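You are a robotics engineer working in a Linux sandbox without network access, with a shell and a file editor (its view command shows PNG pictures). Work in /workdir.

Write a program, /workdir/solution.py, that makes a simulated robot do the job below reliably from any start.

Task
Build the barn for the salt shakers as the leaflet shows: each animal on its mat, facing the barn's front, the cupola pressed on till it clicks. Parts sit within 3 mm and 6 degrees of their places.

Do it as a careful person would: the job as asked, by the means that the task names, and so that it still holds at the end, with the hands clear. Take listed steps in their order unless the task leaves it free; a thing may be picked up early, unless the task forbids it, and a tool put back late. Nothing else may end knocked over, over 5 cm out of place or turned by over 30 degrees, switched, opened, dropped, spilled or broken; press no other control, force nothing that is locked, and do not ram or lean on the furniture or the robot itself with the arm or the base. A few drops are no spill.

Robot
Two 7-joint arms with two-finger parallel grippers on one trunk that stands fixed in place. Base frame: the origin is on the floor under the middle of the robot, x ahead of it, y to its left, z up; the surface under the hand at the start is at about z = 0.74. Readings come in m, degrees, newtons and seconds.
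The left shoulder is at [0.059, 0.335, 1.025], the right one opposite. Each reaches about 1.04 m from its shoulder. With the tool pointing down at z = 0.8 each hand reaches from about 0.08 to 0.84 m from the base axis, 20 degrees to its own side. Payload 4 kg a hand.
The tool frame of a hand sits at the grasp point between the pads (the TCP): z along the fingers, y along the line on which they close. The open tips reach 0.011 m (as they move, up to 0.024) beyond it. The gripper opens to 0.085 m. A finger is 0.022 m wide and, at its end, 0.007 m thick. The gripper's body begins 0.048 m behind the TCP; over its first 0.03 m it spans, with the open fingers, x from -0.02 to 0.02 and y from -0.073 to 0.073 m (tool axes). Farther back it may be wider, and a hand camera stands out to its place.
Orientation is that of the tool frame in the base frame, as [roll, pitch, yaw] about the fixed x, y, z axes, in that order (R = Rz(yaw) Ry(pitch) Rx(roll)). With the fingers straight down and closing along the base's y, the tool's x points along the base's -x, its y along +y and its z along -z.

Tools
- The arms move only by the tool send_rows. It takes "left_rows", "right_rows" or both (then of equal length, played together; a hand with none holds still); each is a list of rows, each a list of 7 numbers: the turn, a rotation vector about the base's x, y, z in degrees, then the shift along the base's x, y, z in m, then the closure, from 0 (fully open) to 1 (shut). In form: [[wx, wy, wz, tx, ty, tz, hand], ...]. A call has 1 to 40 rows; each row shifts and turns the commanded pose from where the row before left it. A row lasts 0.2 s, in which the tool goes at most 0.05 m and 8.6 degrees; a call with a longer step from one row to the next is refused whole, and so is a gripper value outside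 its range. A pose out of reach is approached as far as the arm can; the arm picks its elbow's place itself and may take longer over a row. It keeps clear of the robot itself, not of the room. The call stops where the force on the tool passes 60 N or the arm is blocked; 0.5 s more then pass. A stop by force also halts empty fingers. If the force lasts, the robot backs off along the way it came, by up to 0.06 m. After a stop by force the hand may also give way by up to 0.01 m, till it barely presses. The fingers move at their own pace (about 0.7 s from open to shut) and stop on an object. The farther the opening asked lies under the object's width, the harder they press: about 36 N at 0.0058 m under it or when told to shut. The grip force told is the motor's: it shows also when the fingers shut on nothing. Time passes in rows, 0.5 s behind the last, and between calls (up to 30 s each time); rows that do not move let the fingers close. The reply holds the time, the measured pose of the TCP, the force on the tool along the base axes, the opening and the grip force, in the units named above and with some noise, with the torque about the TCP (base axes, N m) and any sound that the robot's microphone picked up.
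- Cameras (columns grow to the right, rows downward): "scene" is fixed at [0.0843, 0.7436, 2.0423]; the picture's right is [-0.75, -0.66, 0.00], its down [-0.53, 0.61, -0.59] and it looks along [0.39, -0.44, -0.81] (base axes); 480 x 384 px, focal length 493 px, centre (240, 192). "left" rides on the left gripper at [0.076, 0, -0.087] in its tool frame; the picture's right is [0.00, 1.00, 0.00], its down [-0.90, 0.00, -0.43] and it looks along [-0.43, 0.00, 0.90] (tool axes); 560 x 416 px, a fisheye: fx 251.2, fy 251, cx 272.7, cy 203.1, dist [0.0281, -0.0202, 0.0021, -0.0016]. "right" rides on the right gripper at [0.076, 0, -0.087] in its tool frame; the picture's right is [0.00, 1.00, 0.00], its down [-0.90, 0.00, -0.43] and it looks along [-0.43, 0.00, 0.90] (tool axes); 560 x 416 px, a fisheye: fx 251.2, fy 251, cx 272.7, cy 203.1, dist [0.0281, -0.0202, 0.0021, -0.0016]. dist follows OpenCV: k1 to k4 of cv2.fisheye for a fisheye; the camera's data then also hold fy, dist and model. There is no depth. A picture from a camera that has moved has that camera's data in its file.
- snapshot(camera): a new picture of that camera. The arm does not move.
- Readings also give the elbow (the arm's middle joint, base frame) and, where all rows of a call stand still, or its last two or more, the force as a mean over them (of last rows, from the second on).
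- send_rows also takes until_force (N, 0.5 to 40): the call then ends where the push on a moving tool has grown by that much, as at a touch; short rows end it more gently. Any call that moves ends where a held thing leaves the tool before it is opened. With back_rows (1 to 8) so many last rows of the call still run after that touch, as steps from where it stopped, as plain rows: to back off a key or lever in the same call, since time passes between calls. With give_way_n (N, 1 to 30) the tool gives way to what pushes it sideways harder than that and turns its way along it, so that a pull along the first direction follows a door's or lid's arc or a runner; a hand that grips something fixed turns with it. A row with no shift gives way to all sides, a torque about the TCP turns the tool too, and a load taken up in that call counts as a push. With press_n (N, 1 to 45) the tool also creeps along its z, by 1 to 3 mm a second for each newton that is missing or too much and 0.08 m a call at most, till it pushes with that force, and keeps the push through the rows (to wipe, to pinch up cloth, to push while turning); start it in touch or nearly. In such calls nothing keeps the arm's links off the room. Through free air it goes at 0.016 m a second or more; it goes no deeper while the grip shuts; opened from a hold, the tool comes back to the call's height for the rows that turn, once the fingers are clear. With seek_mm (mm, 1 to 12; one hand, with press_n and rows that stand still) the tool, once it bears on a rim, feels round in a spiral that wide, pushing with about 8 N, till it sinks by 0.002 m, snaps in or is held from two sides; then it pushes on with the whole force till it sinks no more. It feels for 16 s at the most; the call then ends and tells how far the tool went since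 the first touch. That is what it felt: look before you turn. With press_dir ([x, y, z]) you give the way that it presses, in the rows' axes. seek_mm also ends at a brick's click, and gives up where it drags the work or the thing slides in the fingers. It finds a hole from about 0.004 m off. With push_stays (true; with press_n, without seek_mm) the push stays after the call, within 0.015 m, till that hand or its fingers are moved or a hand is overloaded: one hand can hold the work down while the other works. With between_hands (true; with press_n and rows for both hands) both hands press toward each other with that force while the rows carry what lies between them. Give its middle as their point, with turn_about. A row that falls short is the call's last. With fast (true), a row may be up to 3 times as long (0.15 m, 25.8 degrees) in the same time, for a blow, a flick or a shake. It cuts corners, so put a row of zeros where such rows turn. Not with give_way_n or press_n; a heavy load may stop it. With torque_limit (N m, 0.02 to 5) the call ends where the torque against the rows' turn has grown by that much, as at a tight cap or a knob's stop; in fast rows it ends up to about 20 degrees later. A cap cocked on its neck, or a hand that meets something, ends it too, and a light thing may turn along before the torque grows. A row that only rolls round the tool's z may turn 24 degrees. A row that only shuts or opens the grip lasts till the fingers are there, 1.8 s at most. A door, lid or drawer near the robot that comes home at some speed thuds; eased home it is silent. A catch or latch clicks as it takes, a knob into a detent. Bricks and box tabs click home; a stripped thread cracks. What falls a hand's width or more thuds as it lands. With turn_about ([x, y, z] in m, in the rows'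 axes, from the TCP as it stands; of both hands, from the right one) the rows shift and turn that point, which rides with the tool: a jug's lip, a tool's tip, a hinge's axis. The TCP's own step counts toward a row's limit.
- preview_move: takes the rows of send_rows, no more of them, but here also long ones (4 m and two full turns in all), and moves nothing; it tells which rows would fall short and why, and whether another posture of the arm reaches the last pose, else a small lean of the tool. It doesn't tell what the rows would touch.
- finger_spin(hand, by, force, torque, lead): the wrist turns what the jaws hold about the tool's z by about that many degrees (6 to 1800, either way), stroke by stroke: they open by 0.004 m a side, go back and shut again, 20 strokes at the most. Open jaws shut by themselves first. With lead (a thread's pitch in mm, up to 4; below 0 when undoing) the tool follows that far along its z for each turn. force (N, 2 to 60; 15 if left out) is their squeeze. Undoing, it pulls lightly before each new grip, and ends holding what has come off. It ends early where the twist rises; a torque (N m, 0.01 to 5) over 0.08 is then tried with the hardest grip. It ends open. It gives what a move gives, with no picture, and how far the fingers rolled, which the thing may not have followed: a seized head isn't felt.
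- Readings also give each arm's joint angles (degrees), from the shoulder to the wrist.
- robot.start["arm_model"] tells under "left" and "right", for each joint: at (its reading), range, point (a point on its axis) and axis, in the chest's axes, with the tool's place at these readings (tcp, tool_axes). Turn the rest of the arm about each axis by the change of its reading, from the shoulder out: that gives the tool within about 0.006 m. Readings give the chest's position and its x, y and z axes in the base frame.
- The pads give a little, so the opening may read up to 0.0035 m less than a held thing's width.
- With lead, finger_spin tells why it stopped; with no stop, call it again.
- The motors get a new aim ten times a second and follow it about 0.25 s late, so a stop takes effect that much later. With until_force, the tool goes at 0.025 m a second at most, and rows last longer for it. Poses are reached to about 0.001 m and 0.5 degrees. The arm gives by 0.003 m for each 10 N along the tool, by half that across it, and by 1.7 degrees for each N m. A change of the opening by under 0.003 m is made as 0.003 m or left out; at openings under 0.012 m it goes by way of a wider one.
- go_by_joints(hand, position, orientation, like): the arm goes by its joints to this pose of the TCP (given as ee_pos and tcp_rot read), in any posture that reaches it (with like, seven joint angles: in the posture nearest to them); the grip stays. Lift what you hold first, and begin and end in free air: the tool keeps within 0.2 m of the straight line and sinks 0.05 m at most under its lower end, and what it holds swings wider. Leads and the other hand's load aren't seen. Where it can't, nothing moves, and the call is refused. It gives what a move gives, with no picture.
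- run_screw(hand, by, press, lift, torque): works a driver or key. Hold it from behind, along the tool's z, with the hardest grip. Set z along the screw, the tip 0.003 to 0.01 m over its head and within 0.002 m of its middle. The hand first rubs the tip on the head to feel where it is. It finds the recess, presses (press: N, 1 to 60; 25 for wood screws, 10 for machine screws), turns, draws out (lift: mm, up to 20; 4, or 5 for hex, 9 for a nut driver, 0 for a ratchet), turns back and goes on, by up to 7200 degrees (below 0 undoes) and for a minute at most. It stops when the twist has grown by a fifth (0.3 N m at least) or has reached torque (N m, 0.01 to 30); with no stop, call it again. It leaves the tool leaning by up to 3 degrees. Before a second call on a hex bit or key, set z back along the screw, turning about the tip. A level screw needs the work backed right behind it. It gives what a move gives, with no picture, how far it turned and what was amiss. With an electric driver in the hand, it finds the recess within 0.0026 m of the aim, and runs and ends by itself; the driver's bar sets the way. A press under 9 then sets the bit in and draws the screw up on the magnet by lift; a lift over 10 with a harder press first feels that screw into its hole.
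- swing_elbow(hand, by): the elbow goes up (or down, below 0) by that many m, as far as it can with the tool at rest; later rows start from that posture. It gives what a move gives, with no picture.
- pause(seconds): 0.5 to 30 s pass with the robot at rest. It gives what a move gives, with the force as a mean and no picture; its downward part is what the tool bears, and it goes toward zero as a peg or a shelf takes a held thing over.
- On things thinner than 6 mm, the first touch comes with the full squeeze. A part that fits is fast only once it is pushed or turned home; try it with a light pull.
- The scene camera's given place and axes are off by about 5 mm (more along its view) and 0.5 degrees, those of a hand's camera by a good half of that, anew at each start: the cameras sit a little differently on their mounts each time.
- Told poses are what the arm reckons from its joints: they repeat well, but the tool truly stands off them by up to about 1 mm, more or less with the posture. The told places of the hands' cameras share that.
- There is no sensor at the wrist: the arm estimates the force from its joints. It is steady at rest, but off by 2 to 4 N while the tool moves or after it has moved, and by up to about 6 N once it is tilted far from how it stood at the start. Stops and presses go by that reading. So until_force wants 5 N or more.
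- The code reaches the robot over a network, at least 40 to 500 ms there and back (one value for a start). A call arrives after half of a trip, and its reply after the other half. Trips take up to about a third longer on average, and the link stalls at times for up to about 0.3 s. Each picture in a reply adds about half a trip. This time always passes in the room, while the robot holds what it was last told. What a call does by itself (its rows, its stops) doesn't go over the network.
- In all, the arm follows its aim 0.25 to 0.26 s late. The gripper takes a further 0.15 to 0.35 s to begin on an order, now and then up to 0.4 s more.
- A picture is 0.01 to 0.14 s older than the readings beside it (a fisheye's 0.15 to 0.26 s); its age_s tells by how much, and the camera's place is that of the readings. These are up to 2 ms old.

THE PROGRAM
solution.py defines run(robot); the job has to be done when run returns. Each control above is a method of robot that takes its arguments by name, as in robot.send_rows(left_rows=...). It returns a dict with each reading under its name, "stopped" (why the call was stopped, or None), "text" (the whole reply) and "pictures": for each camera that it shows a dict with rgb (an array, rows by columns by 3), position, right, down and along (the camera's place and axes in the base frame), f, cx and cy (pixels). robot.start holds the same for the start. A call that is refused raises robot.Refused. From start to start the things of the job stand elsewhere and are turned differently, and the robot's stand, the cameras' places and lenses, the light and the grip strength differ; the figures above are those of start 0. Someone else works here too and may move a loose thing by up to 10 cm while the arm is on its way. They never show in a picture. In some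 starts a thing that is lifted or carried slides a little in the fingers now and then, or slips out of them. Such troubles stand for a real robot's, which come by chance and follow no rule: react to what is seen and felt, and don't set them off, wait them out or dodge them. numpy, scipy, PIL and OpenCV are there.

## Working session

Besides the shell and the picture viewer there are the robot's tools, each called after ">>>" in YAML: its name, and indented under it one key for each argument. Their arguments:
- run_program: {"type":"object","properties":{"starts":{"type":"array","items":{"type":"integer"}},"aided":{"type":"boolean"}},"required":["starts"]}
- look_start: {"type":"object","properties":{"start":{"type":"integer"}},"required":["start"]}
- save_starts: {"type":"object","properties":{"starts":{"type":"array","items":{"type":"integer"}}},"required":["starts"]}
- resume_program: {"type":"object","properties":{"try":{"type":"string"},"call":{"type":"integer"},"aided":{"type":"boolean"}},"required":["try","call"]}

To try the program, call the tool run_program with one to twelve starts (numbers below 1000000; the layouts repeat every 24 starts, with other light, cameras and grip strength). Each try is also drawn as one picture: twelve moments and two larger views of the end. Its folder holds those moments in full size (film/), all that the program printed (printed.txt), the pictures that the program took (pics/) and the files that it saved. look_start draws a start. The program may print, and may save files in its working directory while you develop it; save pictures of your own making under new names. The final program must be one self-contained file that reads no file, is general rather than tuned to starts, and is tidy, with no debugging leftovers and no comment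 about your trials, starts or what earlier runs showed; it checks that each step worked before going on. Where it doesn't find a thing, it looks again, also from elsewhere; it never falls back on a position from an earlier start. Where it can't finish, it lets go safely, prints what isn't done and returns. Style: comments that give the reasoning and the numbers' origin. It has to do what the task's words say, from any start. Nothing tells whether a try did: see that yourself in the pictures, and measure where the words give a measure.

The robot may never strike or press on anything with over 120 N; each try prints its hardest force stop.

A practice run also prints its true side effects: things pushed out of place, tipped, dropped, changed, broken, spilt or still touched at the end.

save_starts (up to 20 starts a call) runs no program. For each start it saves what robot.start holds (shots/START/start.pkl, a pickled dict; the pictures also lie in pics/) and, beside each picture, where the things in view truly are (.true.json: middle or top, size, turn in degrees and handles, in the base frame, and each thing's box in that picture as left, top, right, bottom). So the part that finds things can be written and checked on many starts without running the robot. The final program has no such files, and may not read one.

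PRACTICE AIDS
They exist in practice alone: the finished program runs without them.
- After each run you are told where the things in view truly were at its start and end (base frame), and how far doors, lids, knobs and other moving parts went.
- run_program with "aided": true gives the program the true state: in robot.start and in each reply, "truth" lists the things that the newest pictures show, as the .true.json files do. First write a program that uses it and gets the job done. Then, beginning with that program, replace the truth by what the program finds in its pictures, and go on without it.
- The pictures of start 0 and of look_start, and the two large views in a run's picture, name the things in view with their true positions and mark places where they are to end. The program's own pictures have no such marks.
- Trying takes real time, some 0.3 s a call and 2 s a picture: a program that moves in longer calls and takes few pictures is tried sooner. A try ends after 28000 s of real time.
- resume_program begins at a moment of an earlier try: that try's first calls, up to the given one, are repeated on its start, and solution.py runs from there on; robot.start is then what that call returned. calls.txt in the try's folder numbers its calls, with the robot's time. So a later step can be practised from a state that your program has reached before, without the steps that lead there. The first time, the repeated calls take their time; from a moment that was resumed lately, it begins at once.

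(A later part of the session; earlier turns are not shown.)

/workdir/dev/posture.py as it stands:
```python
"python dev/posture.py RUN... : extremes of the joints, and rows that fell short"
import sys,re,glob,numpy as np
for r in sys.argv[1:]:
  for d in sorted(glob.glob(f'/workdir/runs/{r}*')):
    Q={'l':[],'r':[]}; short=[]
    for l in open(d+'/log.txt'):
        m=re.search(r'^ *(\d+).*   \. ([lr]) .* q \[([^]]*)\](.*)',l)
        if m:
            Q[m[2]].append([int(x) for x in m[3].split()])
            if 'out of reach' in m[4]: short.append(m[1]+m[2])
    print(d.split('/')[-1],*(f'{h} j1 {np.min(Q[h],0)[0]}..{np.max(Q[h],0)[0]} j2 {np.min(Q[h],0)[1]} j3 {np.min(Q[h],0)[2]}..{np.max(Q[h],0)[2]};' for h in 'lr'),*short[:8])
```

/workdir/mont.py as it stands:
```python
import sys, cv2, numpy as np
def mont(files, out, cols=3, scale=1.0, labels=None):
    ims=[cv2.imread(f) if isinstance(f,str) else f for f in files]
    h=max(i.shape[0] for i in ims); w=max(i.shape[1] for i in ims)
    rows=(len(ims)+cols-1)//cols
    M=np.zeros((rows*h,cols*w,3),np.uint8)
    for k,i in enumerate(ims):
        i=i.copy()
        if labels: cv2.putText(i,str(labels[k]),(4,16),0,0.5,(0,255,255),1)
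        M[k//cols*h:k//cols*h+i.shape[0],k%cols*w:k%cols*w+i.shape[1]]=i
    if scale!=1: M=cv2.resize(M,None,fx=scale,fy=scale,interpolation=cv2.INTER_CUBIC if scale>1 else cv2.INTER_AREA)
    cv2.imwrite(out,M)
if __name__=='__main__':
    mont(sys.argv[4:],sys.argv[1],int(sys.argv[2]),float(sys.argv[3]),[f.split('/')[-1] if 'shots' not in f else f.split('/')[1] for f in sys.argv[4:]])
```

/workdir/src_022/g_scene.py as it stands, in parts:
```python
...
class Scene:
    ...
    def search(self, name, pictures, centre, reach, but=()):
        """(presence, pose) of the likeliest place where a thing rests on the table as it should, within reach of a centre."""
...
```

```bash
cd /workdir && cat src/g_scene.py; cat build.py; cat dev/lab.py | head -80
```

```text
# ----------------------------------------------------------------------------
# The scene: where each thing is thought to be, and how that is kept up to date.
# ----------------------------------------------------------------------------

# How each loose thing can rest on the table, first as it is laid out. Large and plain things come first, for the search.
RESTS = {"rack": [pose(z=TABLE_Z + 16)], "base": [pose(z=TABLE_Z + 20)], "loft": [pose(z=TABLE_Z + LOFT_THICK)],
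         "roof": [pose(z=TABLE_Z + TAB)], "leaflet": [pose(z=TABLE_Z + 6, roll=-30)],
         **dict.fromkeys(("owl", "hen", "pig", "cupola", "rabbit", "cow"), [pose(z=TABLE_Z)]),
         "vane": [pose(z=TABLE_Z + 6.2, roll=roll) for roll in (VANE_ROLL, -VANE_ROLL)]}
# From close by, a thing in its place has a presence of 0.5 to 0.9, and an empty place one under 0.35.
THERE = 0.43
# The boards repeat themselves, though: the base laid one stall off still has 0.63.
SURELY_THERE = dict.fromkeys(("base", "loft"), 0.68)
CAMERA_ERROR = (0.6, 0.6, 0.6, 0.15, 0.15, 0.15)       # the arm's 1 mm at most, and what calibrating leaves
FALLEN = (30, 30, 15, 25, 25, 30)
TABLE_MIDDLE = np.array([600, 0])
ELBOW_ROOM = 18     # left between the barn and what waits beside it; the knuckles overhang the base by 14
# Where the hands look from to see it all, as (x, y to the hand's own side, z, yaw, lean): they cover the table twice.
SURVEY = {"left": [(500, 360, 1040, 15, 0), (660, 330, 1120, 90, 0), (520, 120, 1040, 0, 0)],
          "right": [(500, 360, 1040, -15, 0), (680, 330, 1050, -15, 15), (660, 30, 1050, 0, 20), (500, 30, 1040, 0, 0)]}


def kit(name):
    """A thing as it is at the start, as (shape, pose) parts: the rack is full."""
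    inmates = RACK_PLACES if name == "rack" else {}
    return [(SHAPES[name], np.eye(4)), *((SHAPES[part], pose(*at)) for part, at in inmates.items())]


def placed(parts, T):
    return [(shape, T @ place) for shape, place in parts]


def tumbles(name, tilts):
    """Ways for a thing to lie on the table: with a face (1), an edge (2) or a corner (3) of its frame's cube up."""
    turns = [inv(aimed(np.zeros(3), np.array(up))) for up in itertools.product((-1, 0, 1), repeat=3) if np.count_nonzero(up) in tilts]
    return [raised(T, TABLE_Z - bounds([(SHAPES[name], T)])[0][2]) for T in turns]


def tippings(name):
    """Ways for a thing to be about as it was. In its slots a plate can lean by 30 degrees, or tip onto a corner."""
    if name not in RACK_PLACES:
        return [np.eye(4)]
    corners = [pose(x) @ pose(pitch=np.sign(x) * tip) @ pose(-x) for x in (-20, 20) for tip in (18, 36) if SHAPES[name].high[0] < 40]
    return [pose(roll=lean) for lean in range(-30, 31, 10)] + [pose(roll=lean) @ T for T in corners for lean in (-12, 12)]


def likeliest(findings):
    return max(findings, key=lambda found: found[0], default=(0, None))


class Scene:
    def __init__(self):
        self.poses, self.supports = {}, {}      # a thing without a support rests on the table, or where it fell
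        self.extent = None                      # two corners of a rectangle that is known to be table
        self.enough = dict(SURELY_THERE)        # the presence asked of a thing, where that is not THERE
        self.doubted = {}                       # the presence that a thing had when it was last missed

    def copy(self):
        twin = copy.copy(self)
        twin.poses, twin.supports = dict(self.poses), dict(self.supports)
        return twin

    def add(self, name, T, support=None):
        self.poses[name], self.supports[name] = T, support

    def enter(self, name, T):
        """Add a thing as it is at the start. The table stands square to the
        robot, so the rectangle round all that stands on it is part of it."""
        self.add(name, T)
        for part, at in RACK_PLACES.items() if name == "rack" else ():
            self.add(part, T @ pose(*at), name)
        if name != "leaflet":
            corners = np.array([*bounds([(SHAPES[name], T)]), *(self.extent or ())])
            self.extent = corners.min(0), corners.max(0)

    def remove(self, name):
        del self.poses[name], self.supports[name]

    def stack(self, name):
        """A thing and all that stands on it."""
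        return [name] + [top for other, support in self.supports.items() if support == name for top in self.stack(other)]

    def foot(self, name):
        return self.foot(self.supports[name]) if self.supports[name] else name

    def things(self, but=()):
        return [(SHAPES[name], T) for name, T in self.poses.items() if name not in but]

    def parts(self, name):
        return [(SHAPES[top], inv(self.poses[name]) @ self.poses[top]) for top in self.stack(name)]

    def move(self, name, T):
        by = T @ inv(self.poses[name])
        for top in self.stack(name):
            self.poses[top] = by @ self.poses[top]

    def room(self, but=()):
        return Room([TABLE, *self.things(but)])

    def rack_place(self, name):
        return self.poses["rack"] @ pose(*RACK_PLACES[name])

    def fallen(self, name):
        """Whether a thing has no support and does not rest on the table as it should."""
        return not (self.supports[name] or any(np.allclose(self.poses[name][2], rest[2], atol=0.01) for rest in RESTS.get(name, ())))

    def spots(self, step, but=(), more=()):
        """Free places on the table, as (cost, x, y): the cost is for being near to things or to the table's edge."""
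        room, probe = Room([*self.things(but), *more]), Shape(lathe([(25, 0), (25, 200)], RED, sides=8))
        low, high = (corner[:2] for corner in self.extent)
        for x, y in itertools.product(np.arange(low[0] + 15, min(high[0] - 15, 740), step), np.arange(low[1] + 15, high[1] - 15, step)):
            gap = room.gap([(probe, pose(x, y, TABLE_Z))], min(60, *((x, y) - low + 20), *(high + 20 - (x, y))))
            if gap > ELBOW_ROOM:
                yield ((60 - gap) / 20) ** 2, x, y

    def refit(self, name, pictures, loads=(), levels=(5, 3, 1.7, 1)):
        """Correct where a thing stands on the table; tell whether the pictures let it be about where it was."""
        old, parts, others = self.poses[name], self.parts(name), [*self.things(self.stack(name)), *loads]
        T = fit(parts, old, pictures, others, levels=levels).pose
        if not within(old, T, 8, 15):       # too far to be trusted: it may have caught on something else
            T = old
        seen = presence(placed(parts, T), pictures, others)
        if seen >= max(THERE, self.enough.get(name, THERE)):
            self.move(name, T)
            return True
        self.doubted[name] = presence(placed(parts, T), pictures, others, doubt=1)
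        return self.doubted[name] >= self.enough.get(name, THERE)

    def shows(self, name, pictures, but=()):
        """Whether the pictures let a thing be where it is thought to be, give or take the play in a slot."""
        thing, others = [(SHAPES[name], np.eye(4))], self.things([name, *but])
        T = fit(thing, self.poses[name], pictures, others, (1, 1, 1, 1, 1, 1), levels=(3, 1.7)).pose
        self.doubted[name] = presence(placed(thing, T), pictures, others, doubt=1)
        return self.doubted[name] >= min(THERE, self.enough.get(name, THERE))

    def align(self, support, pictures, loads=()):
        """Take out what each camera's told pose is off by, so that whatever
        is then measured in the pictures is measured from this support."""
        others = [*self.things(self.stack(support)), *loads]
        for picture in pictures:
            camera = picture.camera
            parts = placed(self.parts(support), inv(camera) @ self.poses[support])
            picture.move(camera @ inv(fit(parts, camera, [picture], others, CAMERA_ERROR, levels=(1.7, 1)).pose))

    def search(self, name, pictures, centre, reach, but=()):
        """(presence, pose) of the likeliest place where a thing rests on the table as it should, within reach of a centre."""
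        parts, rests = (self.parts(name), RESTS[name]) if name in self.poses else (kit(name), RESTS[name][:1])
        known = self.things([*self.stack(name), *but])
        room, large = Room(known), SHAPES[name].radius > 180
        guesses = [T for rest in rests for T, _ in itertools.islice(
            (seen for seen in candidates(parts, [rest], pictures, known, centre, reach) if room.clears(placed(parts, seen[0]), -8)), 4)]
        fitted = (fit(parts, guess, pictures, known, levels=(6, 3, 1.7) if large else (3, 1.7)).pose for guess in guesses)
        return likeliest((presence(placed(parts, T), pictures, known), T) for T in fitted if room.clears(placed(parts, T), -3))

    def search_fallen(self, name, pictures, centre, reach, tilts, but=()):
        """The same for a thing that may lie any way up (see `tumbles`), on the table or on other things."""
        shape = SHAPES[name]
        parts, known = [(shape, np.eye(4))], self.things([name, *but])
        room = Room([TABLE, *known])

        def refined(guess):
            T = fit(parts, guess, pictures, known, FALLEN, levels=(3, 1.7, 1.7, 1)).pose
            # It has to rest on something, and it reaches into nothing but a slot.
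            return presence(placed(parts, T), pictures, known) * (-TAB - 1 < room.gap(placed(parts, T), 8) < 6), T
        guesses = [] if tilts or name not in self.poses else [self.poses[name] @ tip for tip in tippings(name)]
        for T, eye in candidates(parts, tumbles(name, tilts), pictures, known, centre, reach)[:16] if tilts else ():
            # Where the table's level is taken up by other things, it is nearer to the camera that saw it.
            way = unit(eye - apply(T, shape.middle))
            guesses += itertools.islice((U for U in (shifted(T, way * by) for by in range(0, 200, 6))
                                         if room.clears(placed(parts, U), -5)), 1)
        rough = sorted((fit(parts, T, pictures, known, FALLEN, levels=(6, 4, 3)) for T in guesses), key=lambda found: -found.score)
        best = likeliest(refined(found.pose) for found in rough[:5])
        if tilts and best[0] > 0.3 and shape in (END_WALL, DIVIDER, GATE, RAIL):     # only the tabs tell their tops from their feet
            face = best[1] @ pose(z=WALL_HIGH / 2 if shape is END_WALL else shape.high[2] / 2)
            best = likeliest([best, refined(face @ pose(pitch=180) @ inv(face) @ best[1])])
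        return best

    def locate(self, name, pictures, centre, reach, but=(), quick=False):
        """Search for a thing, in the less likely ways of lying only as long as it is not plainly seen. Tell whether it was found."""
        best = self.search(name, pictures, centre, reach, but) if name in RESTS else (0, None)
        for tilts in () if name in ("rack", "base") else [()] if quick else [(), (1,), (2, 3)]:
            if best[0] < (0.75 if name in RACK_PLACES else 0.65):
                seen, T = self.search_fallen(name, pictures, centre, reach, tilts, but)
                # With more freedom a fit is always a little better, and among so many ways to lie a false one can reach 0.5.
                best = (seen, T) if seen > max(best[0] + 0.05, 0.53 * bool(tilts)) else best
        found = best[0] >= (0.6 if quick else THERE)
        if found:
            self.note(name, best[1])
        return found

    def note(self, name, T):
        """Put a thing where a search has found it."""
        if name not in self.poses:
            return self.enter(name, T)
        old, support, doubted = self.poses[name], None, self.doubted.pop(name, 1)
        if name in RACK_PLACES:         # a plate looks the same from both faces
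            T = min((T, T @ pose(yaw=180)), key=lambda twin: apart(old, twin)[1])
        if within(old, T, 3, 181 if name == "cupola" else 6):
            # It was there all along, in a glare perhaps. Less will have to do in close pictures of it.
            self.enough[name] = min(self.enough.get(name, THERE), 0.75 * doubted)
            support = self.supports[name]
        if name in RACK_PLACES and within(T, self.rack_place(name), 3, 3):
            T, support = self.rack_place(name), "rack"
        self.supports[name] = support
        self.move(name, T)

    def take_stock(self, name, pictures, reach):
        """Search for a thing round where it was, and for those on or near it that may have been knocked. Tell whether it was found."""
        def middle(thing):
            return apply(self.poses[thing], SHAPES[thing].middle)[:2]

        def near(thing):
            return thing not in (name, "leaflet", "rack", "base") and (
                thing in self.stack(name) or norm(middle(thing) - middle(name)) < 100 + SHAPES[thing].radius)
        before = list(filter(near, self.poses))
        upset = [other for other in before if other not in self.stack(name) and not self.shows(other, pictures, [name])]
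        # Those that have hardly moved are quickly found, and then their edges mislead the search no more.
        upset = [other for other in upset if not self.locate(other, pictures, middle(other), 30, [name, *upset], quick=True)]
        if not self.locate(name, pictures, middle(name), reach, upset):
            return False
        upset = [other for other in self.poses if (other in before or near(other)) and not self.shows(other, pictures)]
        for index, other in enumerate(upset):
            self.locate(other, pictures, middle(other), 100, upset[index + 1:])
        return True


def viewpoints(hand, targets, others, unlike, allowed):
    """Up to three tool poses, best first, from which a hand's camera sees much of some things,
    and from another side than the cameras at the places `unlike`."""
    low, high = bounds(targets)
    centre, size = (low + high) / 2, norm(high - low) / 2
    now = hand.aim @ hand.mount

    def worth(eye, hiders):
        pitch = size / norm(centre - eye) / 14
        owner = draw(View(aimed(eye, centre), pitch, -16 * pitch, -16 * pitch, 33, 33), targets + hiders)[2]
        baseline = min((min(angle(eye - centre, side * (old - centre)) for side in (1, -1)) for old in unlike), default=90)
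        return math.sqrt(np.sum((owner >= 0) & (owner < len(targets)))) * pitch * min(baseline / 50, 1)

    def tool_for(eye):
        # The things are to appear over the fingers: in the picture's middle, or to one side of it.
        tools = [aimed(eye, centre) @ pose(yaw=roll) @ pose(roll=-8) @ pose(pitch=aside) @ inv(hand.mount)
                 for roll in range(0, 360, 30) for aside in (0, -28, 28)]
        eased = [(hand.arm.ease(T), T) for T in tools]
        usable = sorted(((apart(hand.aim, T)[1] / 120 - ease, index) for index, (ease, T) in enumerate(eased) if ease > 0.2 and T[2, 2] < -0.3))
        return next((tools[index] for _, index in usable[:6] if allowed(tools[index])), None)

    found = []
    ahead = apply(inv(now), centre)
    if ahead[2] > 0 and abs(ahead[0]) < 0.7 * ahead[2] and -0.5 < ahead[1] / ahead[2] < 0.1 and allowed(hand.aim):
        found.append((1.5 * worth(now[:3, 3], others + hand.body(hand.aim)[:1]), hand.aim))       # staying saves a move
    eyes = [centre + pose(yaw=bearing, pitch=-rise)[:3, 0] * (size + distance)
            for bearing in range(0, 360, 24) for rise in (20, 40, 60, 85) for distance in (140, 210, 290)]
    tools = ((worth(eye, []), eye) for eye in eyes if norm(eye - hand.arm.shoulder) < REACH + 230)
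    for bound, eye in sorted(tools, key=lambda option: -option[0]):
        if len(found) >= 3 and bound <= found[0][0]:
            break
        tool = tool_for(eye)
        if tool is not None:
            found = sorted([*found, (worth(eye, others), tool)], key=lambda option: -option[0])
    return [tool for value, tool in found[:3] if value > 0]
"python build.py [dev [stop=NAME] [test=NAME] [resume=RUN:KEY[:k]]]"
import sys,glob,pickle,base64
s=''.join(open(f).read() for f in sorted(glob.glob('/workdir/src/*.py')))
a=dict(x.split('=') for x in sys.argv[2:])
if sys.argv[1:2]==['dev']:
    o=open('/workdir/dev/overlay.py').read()
    if 'stop' in a: o=o.replace('_STOP = None','_STOP = %r'%a['stop'])
    if 'drops' in a: o=o.replace('_DROPS = None','_DROPS = '+a['drops'])
    if 'test' in a: o=o.replace('_TEST = None','_TEST = %r'%open('/workdir/dev/test_%s.py'%a['test']).read())
    if 'resume' in a:
        run,key,*k=a['resume'].split(':'); c=pickle.load(open(f'/workdir/runs/{run}/dev.pkl','rb'))['ckpt']
        item=[i for i in c.items() if i[0][1]==key][int(k[0]) if k else 0]; print('resume at call',item[0][0])
        o=o.replace('_RESUME = None','_RESUME = %r'%base64.b64encode(pickle.dumps(item)).decode())
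    s+=o
open('/workdir/solution.py','w').write(s); compile(s,'solution.py','exec'); print(len(s.splitlines()),'lines')
"dev helpers on top of the src pieces"
import glob,pickle,json,sys,time,os
os.environ.setdefault('OMP_NUM_THREADS','1'); os.environ.setdefault('OPENBLAS_NUM_THREADS','1')
sys.path.insert(0,'/workdir')
for _f in sorted(glob.glob('/workdir/src/*.py')): exec(compile(open(_f).read(),_f,'exec'))
from mont import mont
np.set_printoptions(precision=2,suppress=True,linewidth=200)
def told_cam(c):
    R=np.array([c['right'],c['down'],c['along']]).T; U,_,V=np.linalg.svd(R)
    return frame(np.array(c['position'])*1000,U@V)
def d6(d): return frame(d[:3],spin(np.array(d[3:6],float)))
def to6(T): return np.r_[T[:3,3],Rotation.from_matrix(T[:3,:3]).as_rotvec(degrees=True)]
def survey_pics(n): return pickle.load(open(glob.glob(f'/workdir/runs/00[89]_start{n}/shots.pkl')[0],'rb'))
def shots(r): return pickle.load(open(f'/workdir/runs/{r}/shots.pkl','rb'))
def xyy(T): return np.array([*T[:3,3],heading(T)])
def view_of(pic,target,half,n):
    o=pic.camera[:3,3]; d=norm(target-o); p=2*half/d/n
    return View(aimed(o,np.array(target,float)),p,-p*(n-1)/2,-p*(n-1)/2,n,n)
def outline(view,things):
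    col,near,own=draw(view,things)
    l=np.log(col+10); e=np.zeros(near.shape,bool)
    e[:,1:]|=(np.abs(l[:,1:]-l[:,:-1]).max(2)>0.07)|(np.abs(near[:,1:]-near[:,:-1])>0.02*near[:,1:]); e[1:]|=(np.abs(l[1:]-l[:-1]).max(2)>0.07)|(np.abs(near[1:]-near[:-1])>0.02*near[1:])
    return e,col
def overlay(pic,things,target,half,n=300,gamma=0.8,view=None,both=False,alpha=0.6):
    v=view or view_of(pic,target,half,n); rgb,_=v.take(pic); im=np.clip(255*(np.maximum(rgb,0)/255)**gamma,0,255)
    e,col=outline(v,things+pic.riders); raw=im.copy(); im[e]=im[e]*(1-alpha)+alpha*np.array([0,255,255])
    if both: im=np.vstack([raw,np.clip(255*(col/255)**gamma,0,255),im]) if both==2 else np.vstack([raw,im])
    return np.uint8(im[...,::-1])
def shape_fit(build,p0,sig,views,iters=6,times=2,verbose=True,step=None,blur=1.15,freeze=None):
    """build(p,k) -> (things, others, picture) for view k. views: list of View. sig: prior sd per parameter"""
    p=np.array(p0,float); sig=np.array(sig,float); free=np.flatnonzero(sig)
    step=np.minimum(sig*0.3,np.where(sig>=8,2.0,0.3)) if step is None else np.array(step,float)
    def rend(p,k,full=False):
        th,ot,pic,v=build(p,k,views[k]); col,near,own=draw(v.finer(times),th+ot)
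        e=edges(cv2.resize(col,(v.width,v.height),interpolation=cv2.INTER_AREA),blur)
        if not full: return e
        own=cv2.resize(own,(v.width,v.height),interpolation=cv2.INTER_NEAREST_EXACT); near=cv2.resize(near,(v.width,v.height),interpolation=cv2.INTER_NEAREST_EXACT)
        mine=(own>=0)&(own<len(th)); rgb,inside=v.take(pic); sp=cv2.dilate(near*mine,np.ones((7,7),np.uint8))
        return e,edges(rgb,0.8),(sp>0)&~grown(~inside|((near*~mine>1.04*sp)&(sp>0)),3)
    for it in range(iters):
        H=np.zeros((len(free),)*2); g=np.zeros(len(free)); S=np.zeros(3)
        for k in range(len(views)):
            e,s,m=rend(p,k,True); B=lambda a:cv2.GaussianBlur(a,(0,0),2.5)
            es,ee,ss=B((e*s).sum(2)),B((e*e).sum(2)),B((s*s).sum(2))
            gain=np.clip(es/(ee+0.02),0,1.3); w=1/(0.1+np.maximum(ss-gain*es,0)); m&=ee>0.05
            gw=(gain*np.sqrt(w))[m][:,None]; r=((s-gain[...,None]*e)[m]*np.sqrt(w[m])[:,None]).ravel()
            S+=[(e*s)[m].sum(),(e*e)[m].sum(),(s*s)[m].sum()]
            J=np.zeros((len(free),len(r)),np.float32)
            for j,i in enumerate(free):
                if freeze and freeze(i,k): continue
                a=p.copy(); a[i]+=step[i]; b=p.copy(); b[i]-=step[i]
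                J[j]=((rend(a,k)-rend(b,k))[m]*gw).ravel()/(2*step[i])
            H+=J@J.T; g+=J@r
        H=H/60+np.diag(1/sig[free]**2); g=g/60-(p-p0)[free]/sig[free]**2
        d=np.linalg.solve(H,g); d=np.clip(d*1.2,-4*step[free],4*step[free]); p[free]+=d
        if verbose: print(it,'score %.3f'%(S[0]/np.sqrt(S[1]*S[2])),'max step %.2f'%np.abs(d/step[free]).max(),flush=True)
    sd=np.zeros(len(p)); sd[free]=np.sqrt(np.diag(np.linalg.inv(H)))
    return p,sd
I4=np.eye(4); DOWN=pose(pitch=180)
CAL=pickle.load(open('/workdir/dev/calib.pkl','rb'))
CAL[(15,'right')]=np.load('/workdir/dev/c15r.npy')[:6]
def mk(c,n,blur=0.8):
    T=told_cam(c); w=c.get('width',0.0852)*1000; w=OPEN if w>84 else round(w)
    return Picture(c,T@d6(CAL[(n,c['hand'])]),[(gripper(w),T@inv(MOUNT))],blur)
def truth(S):
    o={}
    for c in S:
        for t in c.get('truth') or []:
            if t not in o.setdefault(t['name'],[]): o[t['name']].append(t)
    return o
def tpose(t,z): return pose(t['centre'][0]*1000,t['centre'][1]*1000,z,t['yaw'])
import re
class Snip:
    "source with «value» or «value|sd» marks; the snippet must set PARTS=[(shape,pose)..]"
    def __init__(s,src):
        s.bits=re.split('«(.*?)»',src); m=[b.split('|') for b in s.bits[1::2]]
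        s.p=np.array([float(a[0]) for a in m]); s.sig=np.array([float(a[1]) if len(a)>1 else 2. for a in m]); s.cache={}
    def text(s,p,nd=None,marks=False):
        b=list(s.bits)
        f=lambda v:repr(float(v)) if nd is None else ('%g'%(round(v,nd)+0))
```

```bash
cd /workdir && cat dev/overlay.py | head -150; sed -n '/^def devrun/,$p' dev/lab.py
```

```text
# ---- development overlay ----
import pickle, base64, traceback, time as _time
np.set_printoptions(precision=1, suppress=True, linewidth=250)
_D = dict(n=0, t=0.0, truth={}, events=[], ckpt={}, f=None, b=None, pres=[])
def _log(*a):
    print('%4d %6.1f' % (_D['n'], _D['t']), *a, file=_D['f'], flush=True)
def _six(T): return np.r_[T[:3, 3], Rotation.from_matrix(T[:3, :3]).as_rotvec(degrees=True)]
def _xyy(T): return np.array([*T[:3, 3], heading(T)])
class _Spy:
    def __init__(s, r): s._r = r; s.start = r.start; s.Refused = r.Refused
    def __getattr__(s, k):
        f = getattr(s._r, k)
        def g(**a):
            try: r = f(**a)
            except s._r.Refused as e: _D['n'] += 1; _log('REFUSED', k, e); raise
            _D['n'] += 1; _D['t'] = r.get('time', _D['t'])
            for t in r.get('truth') or []: _D['truth'].setdefault(t['name'], []).append((_D['n'], np.array(t['centre']) * 1000, t.get('yaw')))
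            if k == 'snapshot': r['pictures'][a['camera']]['n'] = (_D['n'], a['camera']); return r
            h = 'left' if 'left_rows' in a or a.get('hand') == 'left' else 'right'
            extra = [l for l in r['text'].splitlines() if not l.startswith(('left_', 'right_', 'time', 'chest')) and l.strip() and 'joints allow' not in l]
            _log('   .', h[0], k if k != 'send_rows' else len(a[h + '_rows']), {x: y for x, y in a.items() if x in ('until_force', 'press_n', 'seek_mm')} or '', np.array(r[h + '_ee_pos']) * 1000,
                 'F', np.array(r[h + '_ft_force']), 'w%.1f' % (r[h + '_width'] * 1000), 'q', np.round(r[h + '_joint angles']).astype(int), ' | '.join(extra)[:300])
            return r
        return g
def _wrap(cls, name, after=None, before=None):
    old = getattr(cls, name)
    def new(self, *a, **k):
        c = before(self, *a, **k) if before else None
        try: r = old(self, *a, **k)
        except Setback as e: _log('!!', name, e); raise
        if after: after(self, r, c, *a, **k)
        return r
    setattr(cls, name, new)
_presence = presence
def presence(*a, **k):
    p = _presence(*a, **k); _D['pres'].append(p); return p
_hp = Hand.picture
def _picture(self, shot=None):
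    shot = shot or self.snapshot(); p = _hp(self, shot); p.n = shot[0].get('n'); o = _D['b'].other(self)
    p.meta = (p.n, p.camera, shot[1], self.width, o.pose, o.width); return p
Hand.picture = _picture
def _event(kind, name, T, pictures, **more):
    b = _D['b']; _D['events'].append(dict(kind=kind, name=name, T=T, n=_D['n'], pics=[p.meta for p in pictures], poses=dict(b.scene.poses), supports=dict(b.scene.supports), loads=[(h.load, h.pose @ h.held) for h in b.hands if h.load], **more))
def _refit(s, r, T0, name, pictures, *a, **k):
    _log('refit', name, r, 'p%.2f' % _D['pres'][-1], 'moved', _xyy(inv(T0) @ s.poses[name]), 'at', _xyy(s.poses[name])); _event('refit', name, T0, pictures)
_wrap(Scene, 'refit', _refit, lambda s, name, *a, **k: s.poses[name])
_wrap(Scene, 'shows', lambda s, r, c, name, *a: _log('shows', name, r, 'p%.2f' % _D['pres'][-1]))
def _search(s, r, c, name, pictures, centre, reach, *a):
    _log('search', name, a, 'p%.2f' % r[0], None if r[1] is None else (_xyy(r[1]), r[1][2, :3]), 'cpu %.0f' % (_time.process_time() - c)); _event('search', name, r[1], pictures)
for _m in ('search', 'search_fallen'): _wrap(Scene, _m, _search, lambda *a: _time.process_time())
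_wrap(Scene, 'take_stock', None, lambda s, name, pictures, reach: _event('stock', name, s.poses[name], pictures))
def _guess(s, name, guesses, pictures):
    T = next((h.pose @ h.held for h in s.hands if h.load == name), guesses[0]); _event('guess', name, T, pictures); return T
def _measure(s, r, c, name, guesses, pictures, support, *a):
    r = r[1]
    rel = _six(inv(s.scene.poses['base'] @ STEPS[name].places[0]) @ r) if support else ''
    _log('measure', name, 'views', [p.n[0] for p in pictures], 'p%.2f' % _D['pres'][-1], 'shift', _six(inv(c) @ r), 'rel', rel); _event('measure', name, r, pictures)
_wrap(Looker, 'measure', _measure, lambda s, name, guesses, pictures, *a: _guess(s, name, guesses, pictures))
_wrap(Handler, 'lower', lambda s, r, c, h, tool, *a: _log('lower', r, 'above %.1f' % (h.pose - tool)[2, 3]))
def _grip(s, name, where, hand, grasp, way):
    _log('GRIP', name, hand.side, 'tip', apply(grasp.tool, (0, 0, tip_reach(grasp.width))), 'w %.1f' % grasp.width, 'lean %.0f' % angle((where() @ grasp.tool)[:3, 2], (0, 0, -1)), 'open %.0f margin %.1f' % way[:2])
_wrap(Handler, 'grip', None, _grip)
_wrap(Handler, 'plan', lambda s, r, c, name, goals: _log('plan', name, r and ('%.1f' % r.cost, r.hand.side, r.then and r.meeting[:3, 3]), 'cpu %.0f' % (_time.process_time() - c)), lambda *a: _time.process_time())
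_wrap(Handler, 'recover', None, lambda s, e: (_log('!!!!! RECOVER', s.job, e), _checkpoint(s, 'recover', e)))
def _state(b):
    hands = [{k: tuple(v) if k == 'grasp' and v else v for k, v in h.__dict__.items() if k not in ('link', 'arm')} for h in b.hands]
    return dict(scene=b.scene.__dict__, hands=hands, own={k: v for k, v in b.__dict__.items() if k not in ('link', 'hands', 'scene', 'errand') and not callable(v)}, clicks=b.link.clicks)
def _save():
    pickle.dump({k: _D[k] for k in ('truth', 'events', 'ckpt')}, open('dev.pkl', 'wb'))
def _checkpoint(s, key, e=None):
    st = _state(s)
    if isinstance(e, Missing): st['missing'] = (e.name, e.last)
    _D['ckpt'].setdefault((_D['n'], key), pickle.dumps(st)); _save()
def _job(title):
    def before(s, *a):
        key = a[0] if a else title
        if not (a and key in s.scene.poses and s.in_place(key)):
            if key == _STOP: raise SystemExit
            _checkpoint(s, key); _log('=====', key)
    return before
_DROPS = None
_send = Hand.send
def _dropping(self, path, **o):
    if self.load and _D.get('drop') is not None and 'press_n' not in o and not _D['b'].other(self).load:
        d = np.cumsum([apart(A, B)[0] for A, B in zip([self.aim, *path], path)])
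        if d[-1] > _D['drop']:
            k = int(np.argmax(d > _D['drop'])); _D['drop'] = None; _log('DROP', self.load, 'at', (path[k] @ self.held)[:3, 3])
            if k > 30: _send(self, path[:k - 10]); path, k = path[k - 10:], 10
            part = (path + [path[-1]] * 3)[:k + 3]; wide = max(0, 1 - (self.width + 12) / OPEN)
            rows = [[*turn_between(A, B), *(B[:3, 3] - A[:3, 3]) / 1000, 1 if i < k else wide] for i, (A, B) in enumerate(zip([self.aim, *part], part))]
            for r in (rows, [[0] * 6 + [1]]): self.link.call('send_rows', **{self.side + '_rows': np.array(r, float).tolist()})
            self.aim = self.pose; self.check_load(part); raise Setback('drop failed')
        _D['drop'] -= d[-1]
    return _send(self, path, **o)
Hand.send = _dropping
def _arm_drop(s, r, c, name, *a):
    _D['drop'] = None
    if _DROPS and name not in _D['seen'] and _D['rng'].random() < _DROPS.get(name, _DROPS.get('*', 0)): _D['drop'] = _D['rng'].uniform(10, 480)
    _D['seen'].add(name)
_wrap(Handler, 'take', _arm_drop)
_RESUME = None
_STOP = None
_TEST = None
def run(robot):
    _D['f'] = open('log.txt', 'w'); t0 = _time.process_time()
    b = _D['b'] = Builder(_Spy(robot)); _D['seen'] = set(); _D['rng'] = np.random.default_rng(int(sum(p['rgb'].sum() for p in robot.start.get('pictures', {}).values())))
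    for m in ('lay_base', 'fit_in', 'click_on'): _wrap(Builder, m, None, _job(m))
    if _RESUME:
        (n, key), blob = pickle.loads(base64.b64decode(_RESUME)); st = pickle.loads(blob); _D['n'] = n
        b.scene.__dict__.update(st['scene']); b.__dict__.update(st['own']); b.link.clicks = st['clicks']
        for h, d in zip(b.hands, st['hands']): h.__dict__.update(d); h.grasp = h.grasp and Grasp(*h.grasp)
        if 'left_ee_pos' not in robot.start: b.link.call('pause', seconds=0.5)
        if 'missing' in st:
            def first():
                del b.assemble; raise Missing(st['missing'][0], 'resumed', st['missing'][1])
            b.assemble = first
    if _TEST: exec(_TEST, globals() | dict(b=b))
    try: b.build()
    except SystemExit: pass
    except Exception: print(traceback.format_exc()[-600:]); _log(traceback.format_exc())
    _save(); print('calls', _D['n'], 't %.0f' % _D['t'], 'cpu %.0f' % (_time.process_time() - t0))
def devrun(r): return pickle.load(open(f'/workdir/runs/{r}/dev.pkl','rb'))
def load_pic(r,meta):
    (n,side),cam,tool,w,op,ow=meta; f=picfile(r,n); assert side in f
    d=json.load(open(f[:-3]+'json')); d['rgb']=cv2.imread(f)[...,::-1]
    p=Picture(d,cam,[(gripper(round(w)),tool),(gripper(round(ow)),op),(WRIST,op)]); p.n=(n,side); return p
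def event(r,kind,name,k=0):
    e=[e for e in devrun(r)['events'] if e['kind']==kind and e['name']==name][k]
    sc=Scene(); sc.poses,sc.supports=e['poses'],e['supports']
    return e,sc,[load_pic(r,m) for m in e['pics']]

def picfile(r,n):
    calls=[int(l.split()[0]) for l in open(f'/workdir/runs/{r}/calls.txt') if 'snapshot' in l]
    fs=sorted((f for f in glob.glob(f'/workdir/runs/{r}/pics/*.png') if '/000_' not in f),key=lambda f:int(os.path.basename(f).split('_')[0]))
    return dict(zip(calls[::-1],fs[::-1]))[n]
def run_fit(src,names,runs,kinds=('measure',),maxpics=16,rounds=2,iters=2,freedom=(2,2,2,1.5,1.5,1.5),pick=None):
    "refit a shape's parameters on the pictures of measure events"
    sn=Snip(src); pics=[];poses=[];others=[]
    for r in runs:
        for e in devrun(r)['events']:
            if e['kind'] in kinds and e['name'] in names and (pick is None or pick(e)):
                sc=Scene(); sc.poses,sc.supports=e['poses'],e['supports']
                for m in e['pics']: pics.append(load_pic(r,m)); poses.append(e['T']); others.append(sc.things([e['name']]))
    idx=np.linspace(0,len(pics)-1,min(maxpics,len(pics))).round().astype(int); pics,poses,others=([a[i] for i in idx] for a in (pics,poses,others))
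    for _ in range(rounds):
        poses=[fit(sn.make(),T,[p],o,freedom=freedom,levels=(3,1.7,1)).pose for p,T,o in zip(pics,poses,others)]
        views=[auto_view(p,sn.make(),T) for p,T in zip(pics,poses)]
        sd=snip_fit(sn,pics,poses,views,others=others,iters=iters,times=1)
    print(sn.text(sn.p,1)); print(sd)
    return sn,pics,poses,others
def ev(r,n,kind,k=0):
    e=[e for e in devrun(r)['events'] if e['n']==n and e['kind']==kind][k]
    sc=Scene(); sc.poses,sc.supports=e['poses'],e['supports']
    return e,sc,[load_pic(r,m) for m in e['pics']]
def pairs(P,things,c,half=50,n=210,gain=1.3):
    ims=[]
    for p in P:
        f=n/2/half*norm(c-p.camera[:3,3]); v=View(aimed(p.camera[:3,3],c),1/f,-n/2/f,-n/2/f,n,n)
        ims.append(np.vstack([v.take(p)[0]*gain,draw(v,things+p.riders)[0]]))
    return np.uint8(np.clip(np.hstack(ims)[...,::-1],0,255))
def builder(r,key,k=0):
    "a Builder in the state of a checkpoint, without a robot"
    c=devrun(r)['ckpt']; st=pickle.loads([v for kk,v in c.items() if kk[1]==key][k])
    class R: start={f'{s}_{k}':v for s in('left','right') for k,v in {'ee_pos':[.4,.4,1.1],'tcp_rot':[180,0,180],'width':.085,'joint angles':[0]*7}.items()}
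    b=Builder(R); b.scene.__dict__.update(st['scene']); b.__dict__.update(st['own'])
    for h,d in zip(b.hands,st['hands']): h.__dict__.update(d); h.grasp=h.grasp and Grasp(*h.grasp)
    return b
```

```bash
cd /workdir && python dev/posture.py runs/022_start67 2>&1 | tail -30; grep -v "   \. " runs/022_start67/log.txt | cut -c1-170 | grep -n -i -B14 -A6 "Setback" | head -60
```

```text
(no output)
```

```bash
cd /workdir && ls runs/022_start67; cat dev/posture.py; grep -n "===== roof" runs/022_start67/log.txt; awk '/===== roof/{f=1} f' runs/022_start67/log.txt | cut -c1-330 | head -50
```

```text
calls.txt
dev.pkl
film
film.png
log.txt
pics
printed.txt
solution.py
"python dev/posture.py RUN... : extremes of the joints, and rows that fell short"
import sys,re,glob,numpy as np
for r in sys.argv[1:]:
  for d in sorted(glob.glob(f'/workdir/runs/{r}*')):
    Q={'l':[],'r':[]}; short=[]
    for l in open(d+'/log.txt'):
        m=re.search(r'^ *(\d+).*   \. ([lr]) .* q \[([^]]*)\](.*)',l)
        if m:
            Q[m[2]].append([int(x) for x in m[3].split()])
            if 'out of reach' in m[4]: short.append(m[1]+m[2])
    print(d.split('/')[-1],*(f'{h} j1 {np.min(Q[h],0)[0]}..{np.max(Q[h],0)[0]} j2 {np.min(Q[h],0)[1]} j3 {np.min(Q[h],0)[2]}..{np.max(Q[h],0)[2]};' for h in 'lr'),*short[:8])
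546: 455 1172.2 ===== roof
602: 495 1274.2 ===== roof
 455 1172.2 ===== roof
 456 1179.8    . l 26  [ 369.3  491.  1109.4] F [ 0.5 -0.5  1. ] w85.3 q [-27   5   1  90   0  86  58] 
 458 1185.5    . r 18  [511.6  65.3 889.2] F [-0.2 -0.9  0.3] w85.3 q [  60   52   -7   74 -126  -74  124] 
 459 1185.5 refit base True p0.81 moved [ 0.4 -0.6  0.  -0. ] at [611.2 -24.8 760.  -90. ]
 459 1185.5 measure hen views [457, 459] p0.66 shift [-0.2 -0.4  0.4  0.4  0.9 -1.2] rel [-1.3  1.1  0.   0.6  0.  -1.2]
 459 1185.5 refit base True p0.80 moved [-0.  -0.5  0.   0. ] at [610.8 -24.8 760.  -89.9]
 459 1185.5 measure owl views [457, 459] p0.81 shift [-0.2 -0.3 -0.2 -0.1  0.2 -0.1] rel [-0.   1.2  0.2  0.9 -0.1 -1.1]
 459 1185.5 plan roof ('0.2', 'right', None) cpu 0
 460 1194.7    . r 31  [ 748.7 -388.   961.6] F [-0.6 -0.9 -1.5] w52.1 q [ -24   54  -49   53 -140  -72  172] 
 461 1196.2    . r 4  [ 746.7 -387.4  960.7] F [-0.4 -1.  -2.2] w52.1 q [ -24   54  -50   54 -140  -71  172] 
 462 1196.2 refit roof True p0.92 moved [ 0.1 -1.1  0.   0.4] at [ 769.8 -385.7  750.    95.9]
 462 1196.2 GRIP roof right tip [ -0.   -2.6 120.3] w 32.0 lean 15 open 52 margin 8.0
 463 1198.0    . r 4  [ 748.2 -387.3  960.5] F [-1.1 -0.9 -2.2] w52.1 q [ -24   54  -49   53 -140  -71  172] 
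 464 1201.8    . r 16 {'until_force': 7} [ 765.8 -386.2  892.8] F [-1.  -0.3 -0.1] w52.1 q [ -23   60  -48   54 -137  -65  170] 
 465 1203.8    . r 1  [ 765.9 -386.2  893.2] F [-1.  -0.2  0.1] w31.9 q [ -23   60  -48   54 -137  -65  170] 
 466 1205.5    . r 5 {'until_force': 20} [ 765.9 -386.3  908.7] F [-1.   0.2 -3.5] w31.9 q [ -23   59  -49   53 -137  -67  171] 
 467 1209.2    . r 33  [ 764.9 -385.9 1074. ] F [-0.7 -0.9 -2.6] w31.9 q [ -16   64 -104   23  -88 -104  176] right hand out of reach, approached as far as the arm can: row 12 (row 12: joint 7 at its end (1 is at the shoulder); short by 0.011 m and 0.0 degrees)
 467 1209.2 !! fit_in the right hand stays 401 mm and 6 degrees off its aim
 467 1209.2 !!!!! RECOVER roof the right hand stays 401 mm and 6 degrees off its aim
 468 1211.0    . r pause  [ 764.9 -385.9 1074.1] F [-0.6 -1.  -2.9] w31.9 q [ -16   64 -104   23  -88 -104  176] 
 469 1212.0    . r 22  [ 763.4 -387.2 1080.2] F [ 0.  -0.9 -2.4] w31.9 q [ -16   64 -103   23  -88 -104  175] right hand out of reach, approached as far as the arm can: row 1 (row 1: joint 7 at its end (1 is at the shoulder); short by 0.008 m and 0.0 degrees)
 469 1212.0 !! recover the right hand stays 400 mm and 5 degrees off its aim
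 469 1212.0 !!!!! RECOVER roof the right hand stays 400 mm and 5 degrees off its aim
 470 1213.7    . r pause  [ 763.5 -386.5 1079.8] F [-0.1 -0.1 -2.4] w31.9 q [ -16   64 -103   23  -88 -104  175] 
 471 1214.5    . r 22  [ 762.8 -386.1 1085.5] F [-0.6  0.2 -1.5] w31.9 q [ -15   63 -103   22  -88 -105  176] right hand out of reach, approached as far as the arm can: row 1 (row 1: joint 7 at its end (1 is at the shoulder); short by 0.007 m and 0.0 degrees)
 471 1214.5 !! recover the right hand stays 398 mm and 5 degrees off its aim
 471 1214.5 !!!!! RECOVER roof the right hand stays 398 mm and 5 degrees off its aim
 472 1216.2    . r pause  [ 762.8 -386.1 1085.7] F [-0.6 -0.1 -1.5] w31.9 q [ -15   63 -103   22  -88 -105  176] 
 473 1217.2    . r 21  [ 761.4 -386.4 1091.6] F [ 0.9 -0.5 -2. ] w31.9 q [ -16   62 -103   23  -88 -104  175] right hand out of reach, approached as far as the arm can: row 1 (row 1: joint 7 at its end (1 is at the shoulder); short by 0.008 m and 0.0 degrees)
 473 1217.2 !! recover the right hand stays 397 mm and 5 degrees off its aim
 473 1217.2 !!!!! RECOVER roof the right hand stays 397 mm and 5 degrees off its aim
 474 1218.9    . r pause  [ 761.4 -386.2 1091.9] F [ 0.8 -0.5 -2.2] w31.9 q [ -16   62 -103   23  -88 -104  175] 
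 475 1221.3    . r 8  [ 720.5 -369.6  944.1] F [-0.4  0.6 -1. ] w31.9 q [ -32   76 -105   65  -89  -95  150] 
 476 1223.2    . r 6 {'until_force': 7} [ 720.3 -369.6  919.4] F [-0.6  1.1  0.8] w31.9 q [ -32   78 -103   68  -88  -93  149] 
 477 1225.7    . r 9 {'until_force': 7} [ 721.  -370.1  893.6] F [-0.5 -0.4  4.7] w31.9 q [ -33   80 -103   70  -86  -92  148] 
 478 1227.6    . r 1  [ 721.  -370.   893.5] F [-0.7 -0.1  1.6] w52.4 q [ -33   80 -103   70  -86  -92  148] 
 479 1230.6    . r 11  [ 702.  -371.5  957.6] F [ 0.2  0.4 -0.7] w52.4 q [ -33   75 -106   69  -90  -96  148] 
 479 1230.6 !! recover the roof had to be put down
 479 1230.6 !!!!! RECOVER roof the roof had to be put down
 480 1232.3    . r pause  [ 702.  -371.5  957.5] F [ 0.2  0.3 -0.8] w52.4 q [ -33   75 -106   69  -90  -96  148] 
 481 1236.0    . r 15  [ 369.5 -490.5 1111. ] F [-0.9 -0.3 -2.5] w85.3 q [ -73   54 -121   88 -130 -116  174] 
 482 1238.0    . r 16  [ 429.5 -465.5 1016.7] F [-0.3 -0.4  0.2] w85.3 q [ -62   80 -136   99 -114 -118  176] right hand out of reach, approached as far as the arm can: row 5 (row 5: joint 6, 7 at its end (1 is at the shoulder); short by 0.028 m and 6.0 degrees)
 483 1238.8    . r 13  [ 430.8 -463.8 1014.8] F [-0.7 -0.3 -0.2] w85.3 q [ -62   80 -136   99 -114 -117  176] right hand out of reach, approached as far as the arm can: row 1 (row 1: joint 6, 7 at its end (1 is at the shoulder); short by 0.02 m and 6.0 degrees)
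 484 1243.8    . r 21  [ 561.1 -407.4  863.6] F [-1.3  0.  -1.1] w85.3 q [-58  77 -98 105 -97 -78  54] 
 486 1249.8    . r 40  [ 615.3 -348.3  903.4] F [-0.2 -0.7 -0.2] w85.3 q [-21  58 -71  98 -89 -92 175] right hand out of reach, approached as far as the arm can: row 24 (row 24: joint 7 at its end (1 is at the shoulder); short by 0.002 m and 3.0 degrees)
 487 1250.7    . r 6  [ 615.2 -348.5  903.1] F [-0.2 -0.7 -0.3] w85.3 q [-21  59 -71  98 -89 -92 175] right hand out of reach, approached as far as the arm can: row 1 (row 1: joint 7 at its end (1 is at the shoulder); short by 0.004 m and 7.0 degrees)
 488 1251.6    . r 28  [ 615.1 -348.3  905.2] F [-0.3 -1.3 -0.5] w85.3 q [-21  58 -71  98 -89 -92 176] right hand out of reach, approached as far as the arm can: row 1 (row 1: joint 7 at its end (1 is at the shoulder); short by 0.007 m and 0.0 degrees)
 489 1257.9    . r 28  [ 610.2 -271.8  887.7] F [-1.6  0.6  1.2] w85.3 q [   1   63  -54   61 -114 -104   37] 
 490 1259.4    . r 4  [ 610.7 -270.2  888.4] F [-1.1 -0.1  1.6] w85.3 q [   1   63  -54   61 -114 -104   37] 
 492 1265.2    . r 24  [ 368.6 -490.5 1110.8] F [ 0.1  0.3 -0.1] w85.3 q [ -74   53 -121   88 -131 -115  175] 
```

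```bash
cd /workdir && grep "   \. r" runs/022_start67/log.txt | awk '$1<=458' | tail -12 | cut -c1-200; echo; python - <<'E'
import re,glob,numpy as np
for d in sorted(glob.glob('runs/02[02]_*')):
    prev={'l':1,'r':1}; out=[]
    for l in open(d+'/log.txt'):
        m=re.search(r'^ *(\d+).*   \. ([lr]) .* q \[([^]]*)\](.*)',l)
        if m:
            q=[int(x) for x in m[3].split()]; s=1 if q[5]>=0 else -1
            if s!=prev[m[2]]: out.append(f'{m[1]}{m[2]}{"+" if s>0 else "-"}({q[4]},{q[5]})')
            prev[m[2]]=s
    print(d,*out[:14])
E
python dev/posture.py 022
```

```text
 419 1084.4    . r 15 {'until_force': 7} [ 483.1 -109.9  810.4] F [-1.1  2.5 -0.3] w54.2 q [ 42  40  24  99 -21  46  18] 
 420 1085.9    . r 1  [ 483.2 -109.9  810.8] F [-1.3  2.4 -0.4] w34.4 q [ 42  40  24  99 -22  46  18] 
 421 1087.5    . r 5 {'until_force': 20} [ 483.5 -108.9  827. ] F [-1.2  1.6 -1.9] w34.4 q [ 43  39  24  98 -20  48  18] 
 422 1093.5    . r 26  [ 617.   -64.3 1076.6] F [-1.6  1.1 -1.9] w34.4 q [ 33  49  32  27 -24 107 -18] 
 423 1099.2    . r 25 {'until_force': 7} [617.1 -63.9 959. ] F [ 0.2  1.  -0.7] w34.4 q [ 38  49  33  52 -24  85 -13] 
 428 1110.3    . r 5  [617.4 -65.  958.6] F [ 0.1  1.7 -3.5] w34.4 q [ 37  49  32  51 -25  86 -12] 
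 429 1113.4    . r 12 {'until_force': 8} [617.8 -65.3 932.9] F [-0.9  0.9  0. ] w34.4 q [ 38  50  32  54 -25  82 -12] 
 431 1115.2    . r 1  [617.7 -65.5 932.5] F [-1.1  1.6 -1.1] w55.2 q [ 38  50  32  54 -25  82 -12] 
 432 1118.2    . r 11  [ 619.1  -65.5 1002.4] F [ 0.1  1.  -1.6] w55.2 q [ 36  49  33  44 -25  94 -14] 
 435 1124.6    . r 18  [ 370.9 -489.8 1110.8] F [-0.2  1.2 -2.3] w85.3 q [ 9  5 41 90 -3 86 62] 
 446 1158.6    . r 17  [441.  -67.6 925.9] F [-0.5  0.  -0.8] w85.3 q [  36   18   22  136 -109   35  161] 
 458 1185.5    . r 18  [511.6  65.3 889.2] F [-0.2 -0.9  0.3] w85.3 q [  60   52   -7   74 -126  -74  124] 

runs/020_start44 186l-(-79,-5) 196l+(-2,85)
runs/020_start45 161l-(48,-16) 177l+(8,44) 403l-(63,-5) 414l+(-4,86) 499l-(0,-1) 502l+(3,86)
runs/020_start46 136l-(54,-8) 146l+(-2,85)
runs/020_start47 198l-(34,-12) 208l+(-2,86)
runs/020_start48
runs/020_start50 462r-(-47,-5) 468r+(-36,37)
runs/020_start51 98r-(-64,-22) 111r+(6,86)
runs/020_start53
runs/020_start54 184l-(53,-12) 195l+(0,85) 206l-(64,-9) 217l+(14,58)
runs/020_start58
runs/020_start60
runs/020_start65 175l-(76,-10) 189l+(-20,49) 243l-(43,-14) 256l+(8,44)
runs/022_start44
runs/022_start45 196l-(55,-19) 208l+(10,44)
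runs/022_start49 508r-(-86,-6)
runs/022_start50
runs/022_start55
runs/022_start56 32r-(44,-14) 42r+(-2,85)
runs/022_start59
runs/022_start61 53l-(-49,-8) 64l+(21,73)
runs/022_start62 198l-(13,-7) 210l+(-4,85) 222l-(19,-6) 233l+(-39,63)
runs/022_start64
runs/022_start66
runs/022_start67 222l-(55,-10) 234l+(26,56) 458r-(-126,-74)
022_start44 l j1 -69..54 j2 1 j3 -76..42; r j1 -29..89 j2 4 j3 -52..85;
022_start45 l j1 -75..91 j2 -26 j3 -68..64; r j1 -88..96 j2 2 j3 -88..75;
022_start49 l j1 -82..88 j2 -20 j3 -88..89; r j1 -73..73 j2 4 j3 -124..71; 552r 585r 588r 621r 655r 682r 685r 718r
022_start50 l j1 -82..46 j2 4 j3 -123..31; r j1 -42..74 j2 0 j3 -64..52;
022_start55 l j1 -82..87 j2 2 j3 -66..79; r j1 -43..71 j2 1 j3 -51..59;
022_start56 l j1 -29..89 j2 -11 j3 -35..53; r j1 -31..88 j2 4 j3 -46..54;
022_start59 l j1 -77..73 j2 -3 j3 -60..53; r j1 -46..93 j2 4 j3 -65..81;
022_start61 l j1 -34..138 j2 -42 j3 -44..86; r j1 -28..69 j2 4 j3 -32..42;
022_start62 l j1 -30..80 j2 4 j3 -43..62; r j1 -32..96 j2 4 j3 -53..72;
022_start64 l j1 -61..56 j2 4 j3 -70..30; r j1 -28..70 j2 -2 j3 -38..76;
022_start66 l j1 -87..58 j2 -14 j3 -92..21; r j1 -40..60 j2 -3 j3 -86..63;
022_start67 l j1 -36..85 j2 4 j3 -34..49; r j1 -82..61 j2 4 j3 -136..45; 467r 469r 471r 473r 482r 483r 486r 487r
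```

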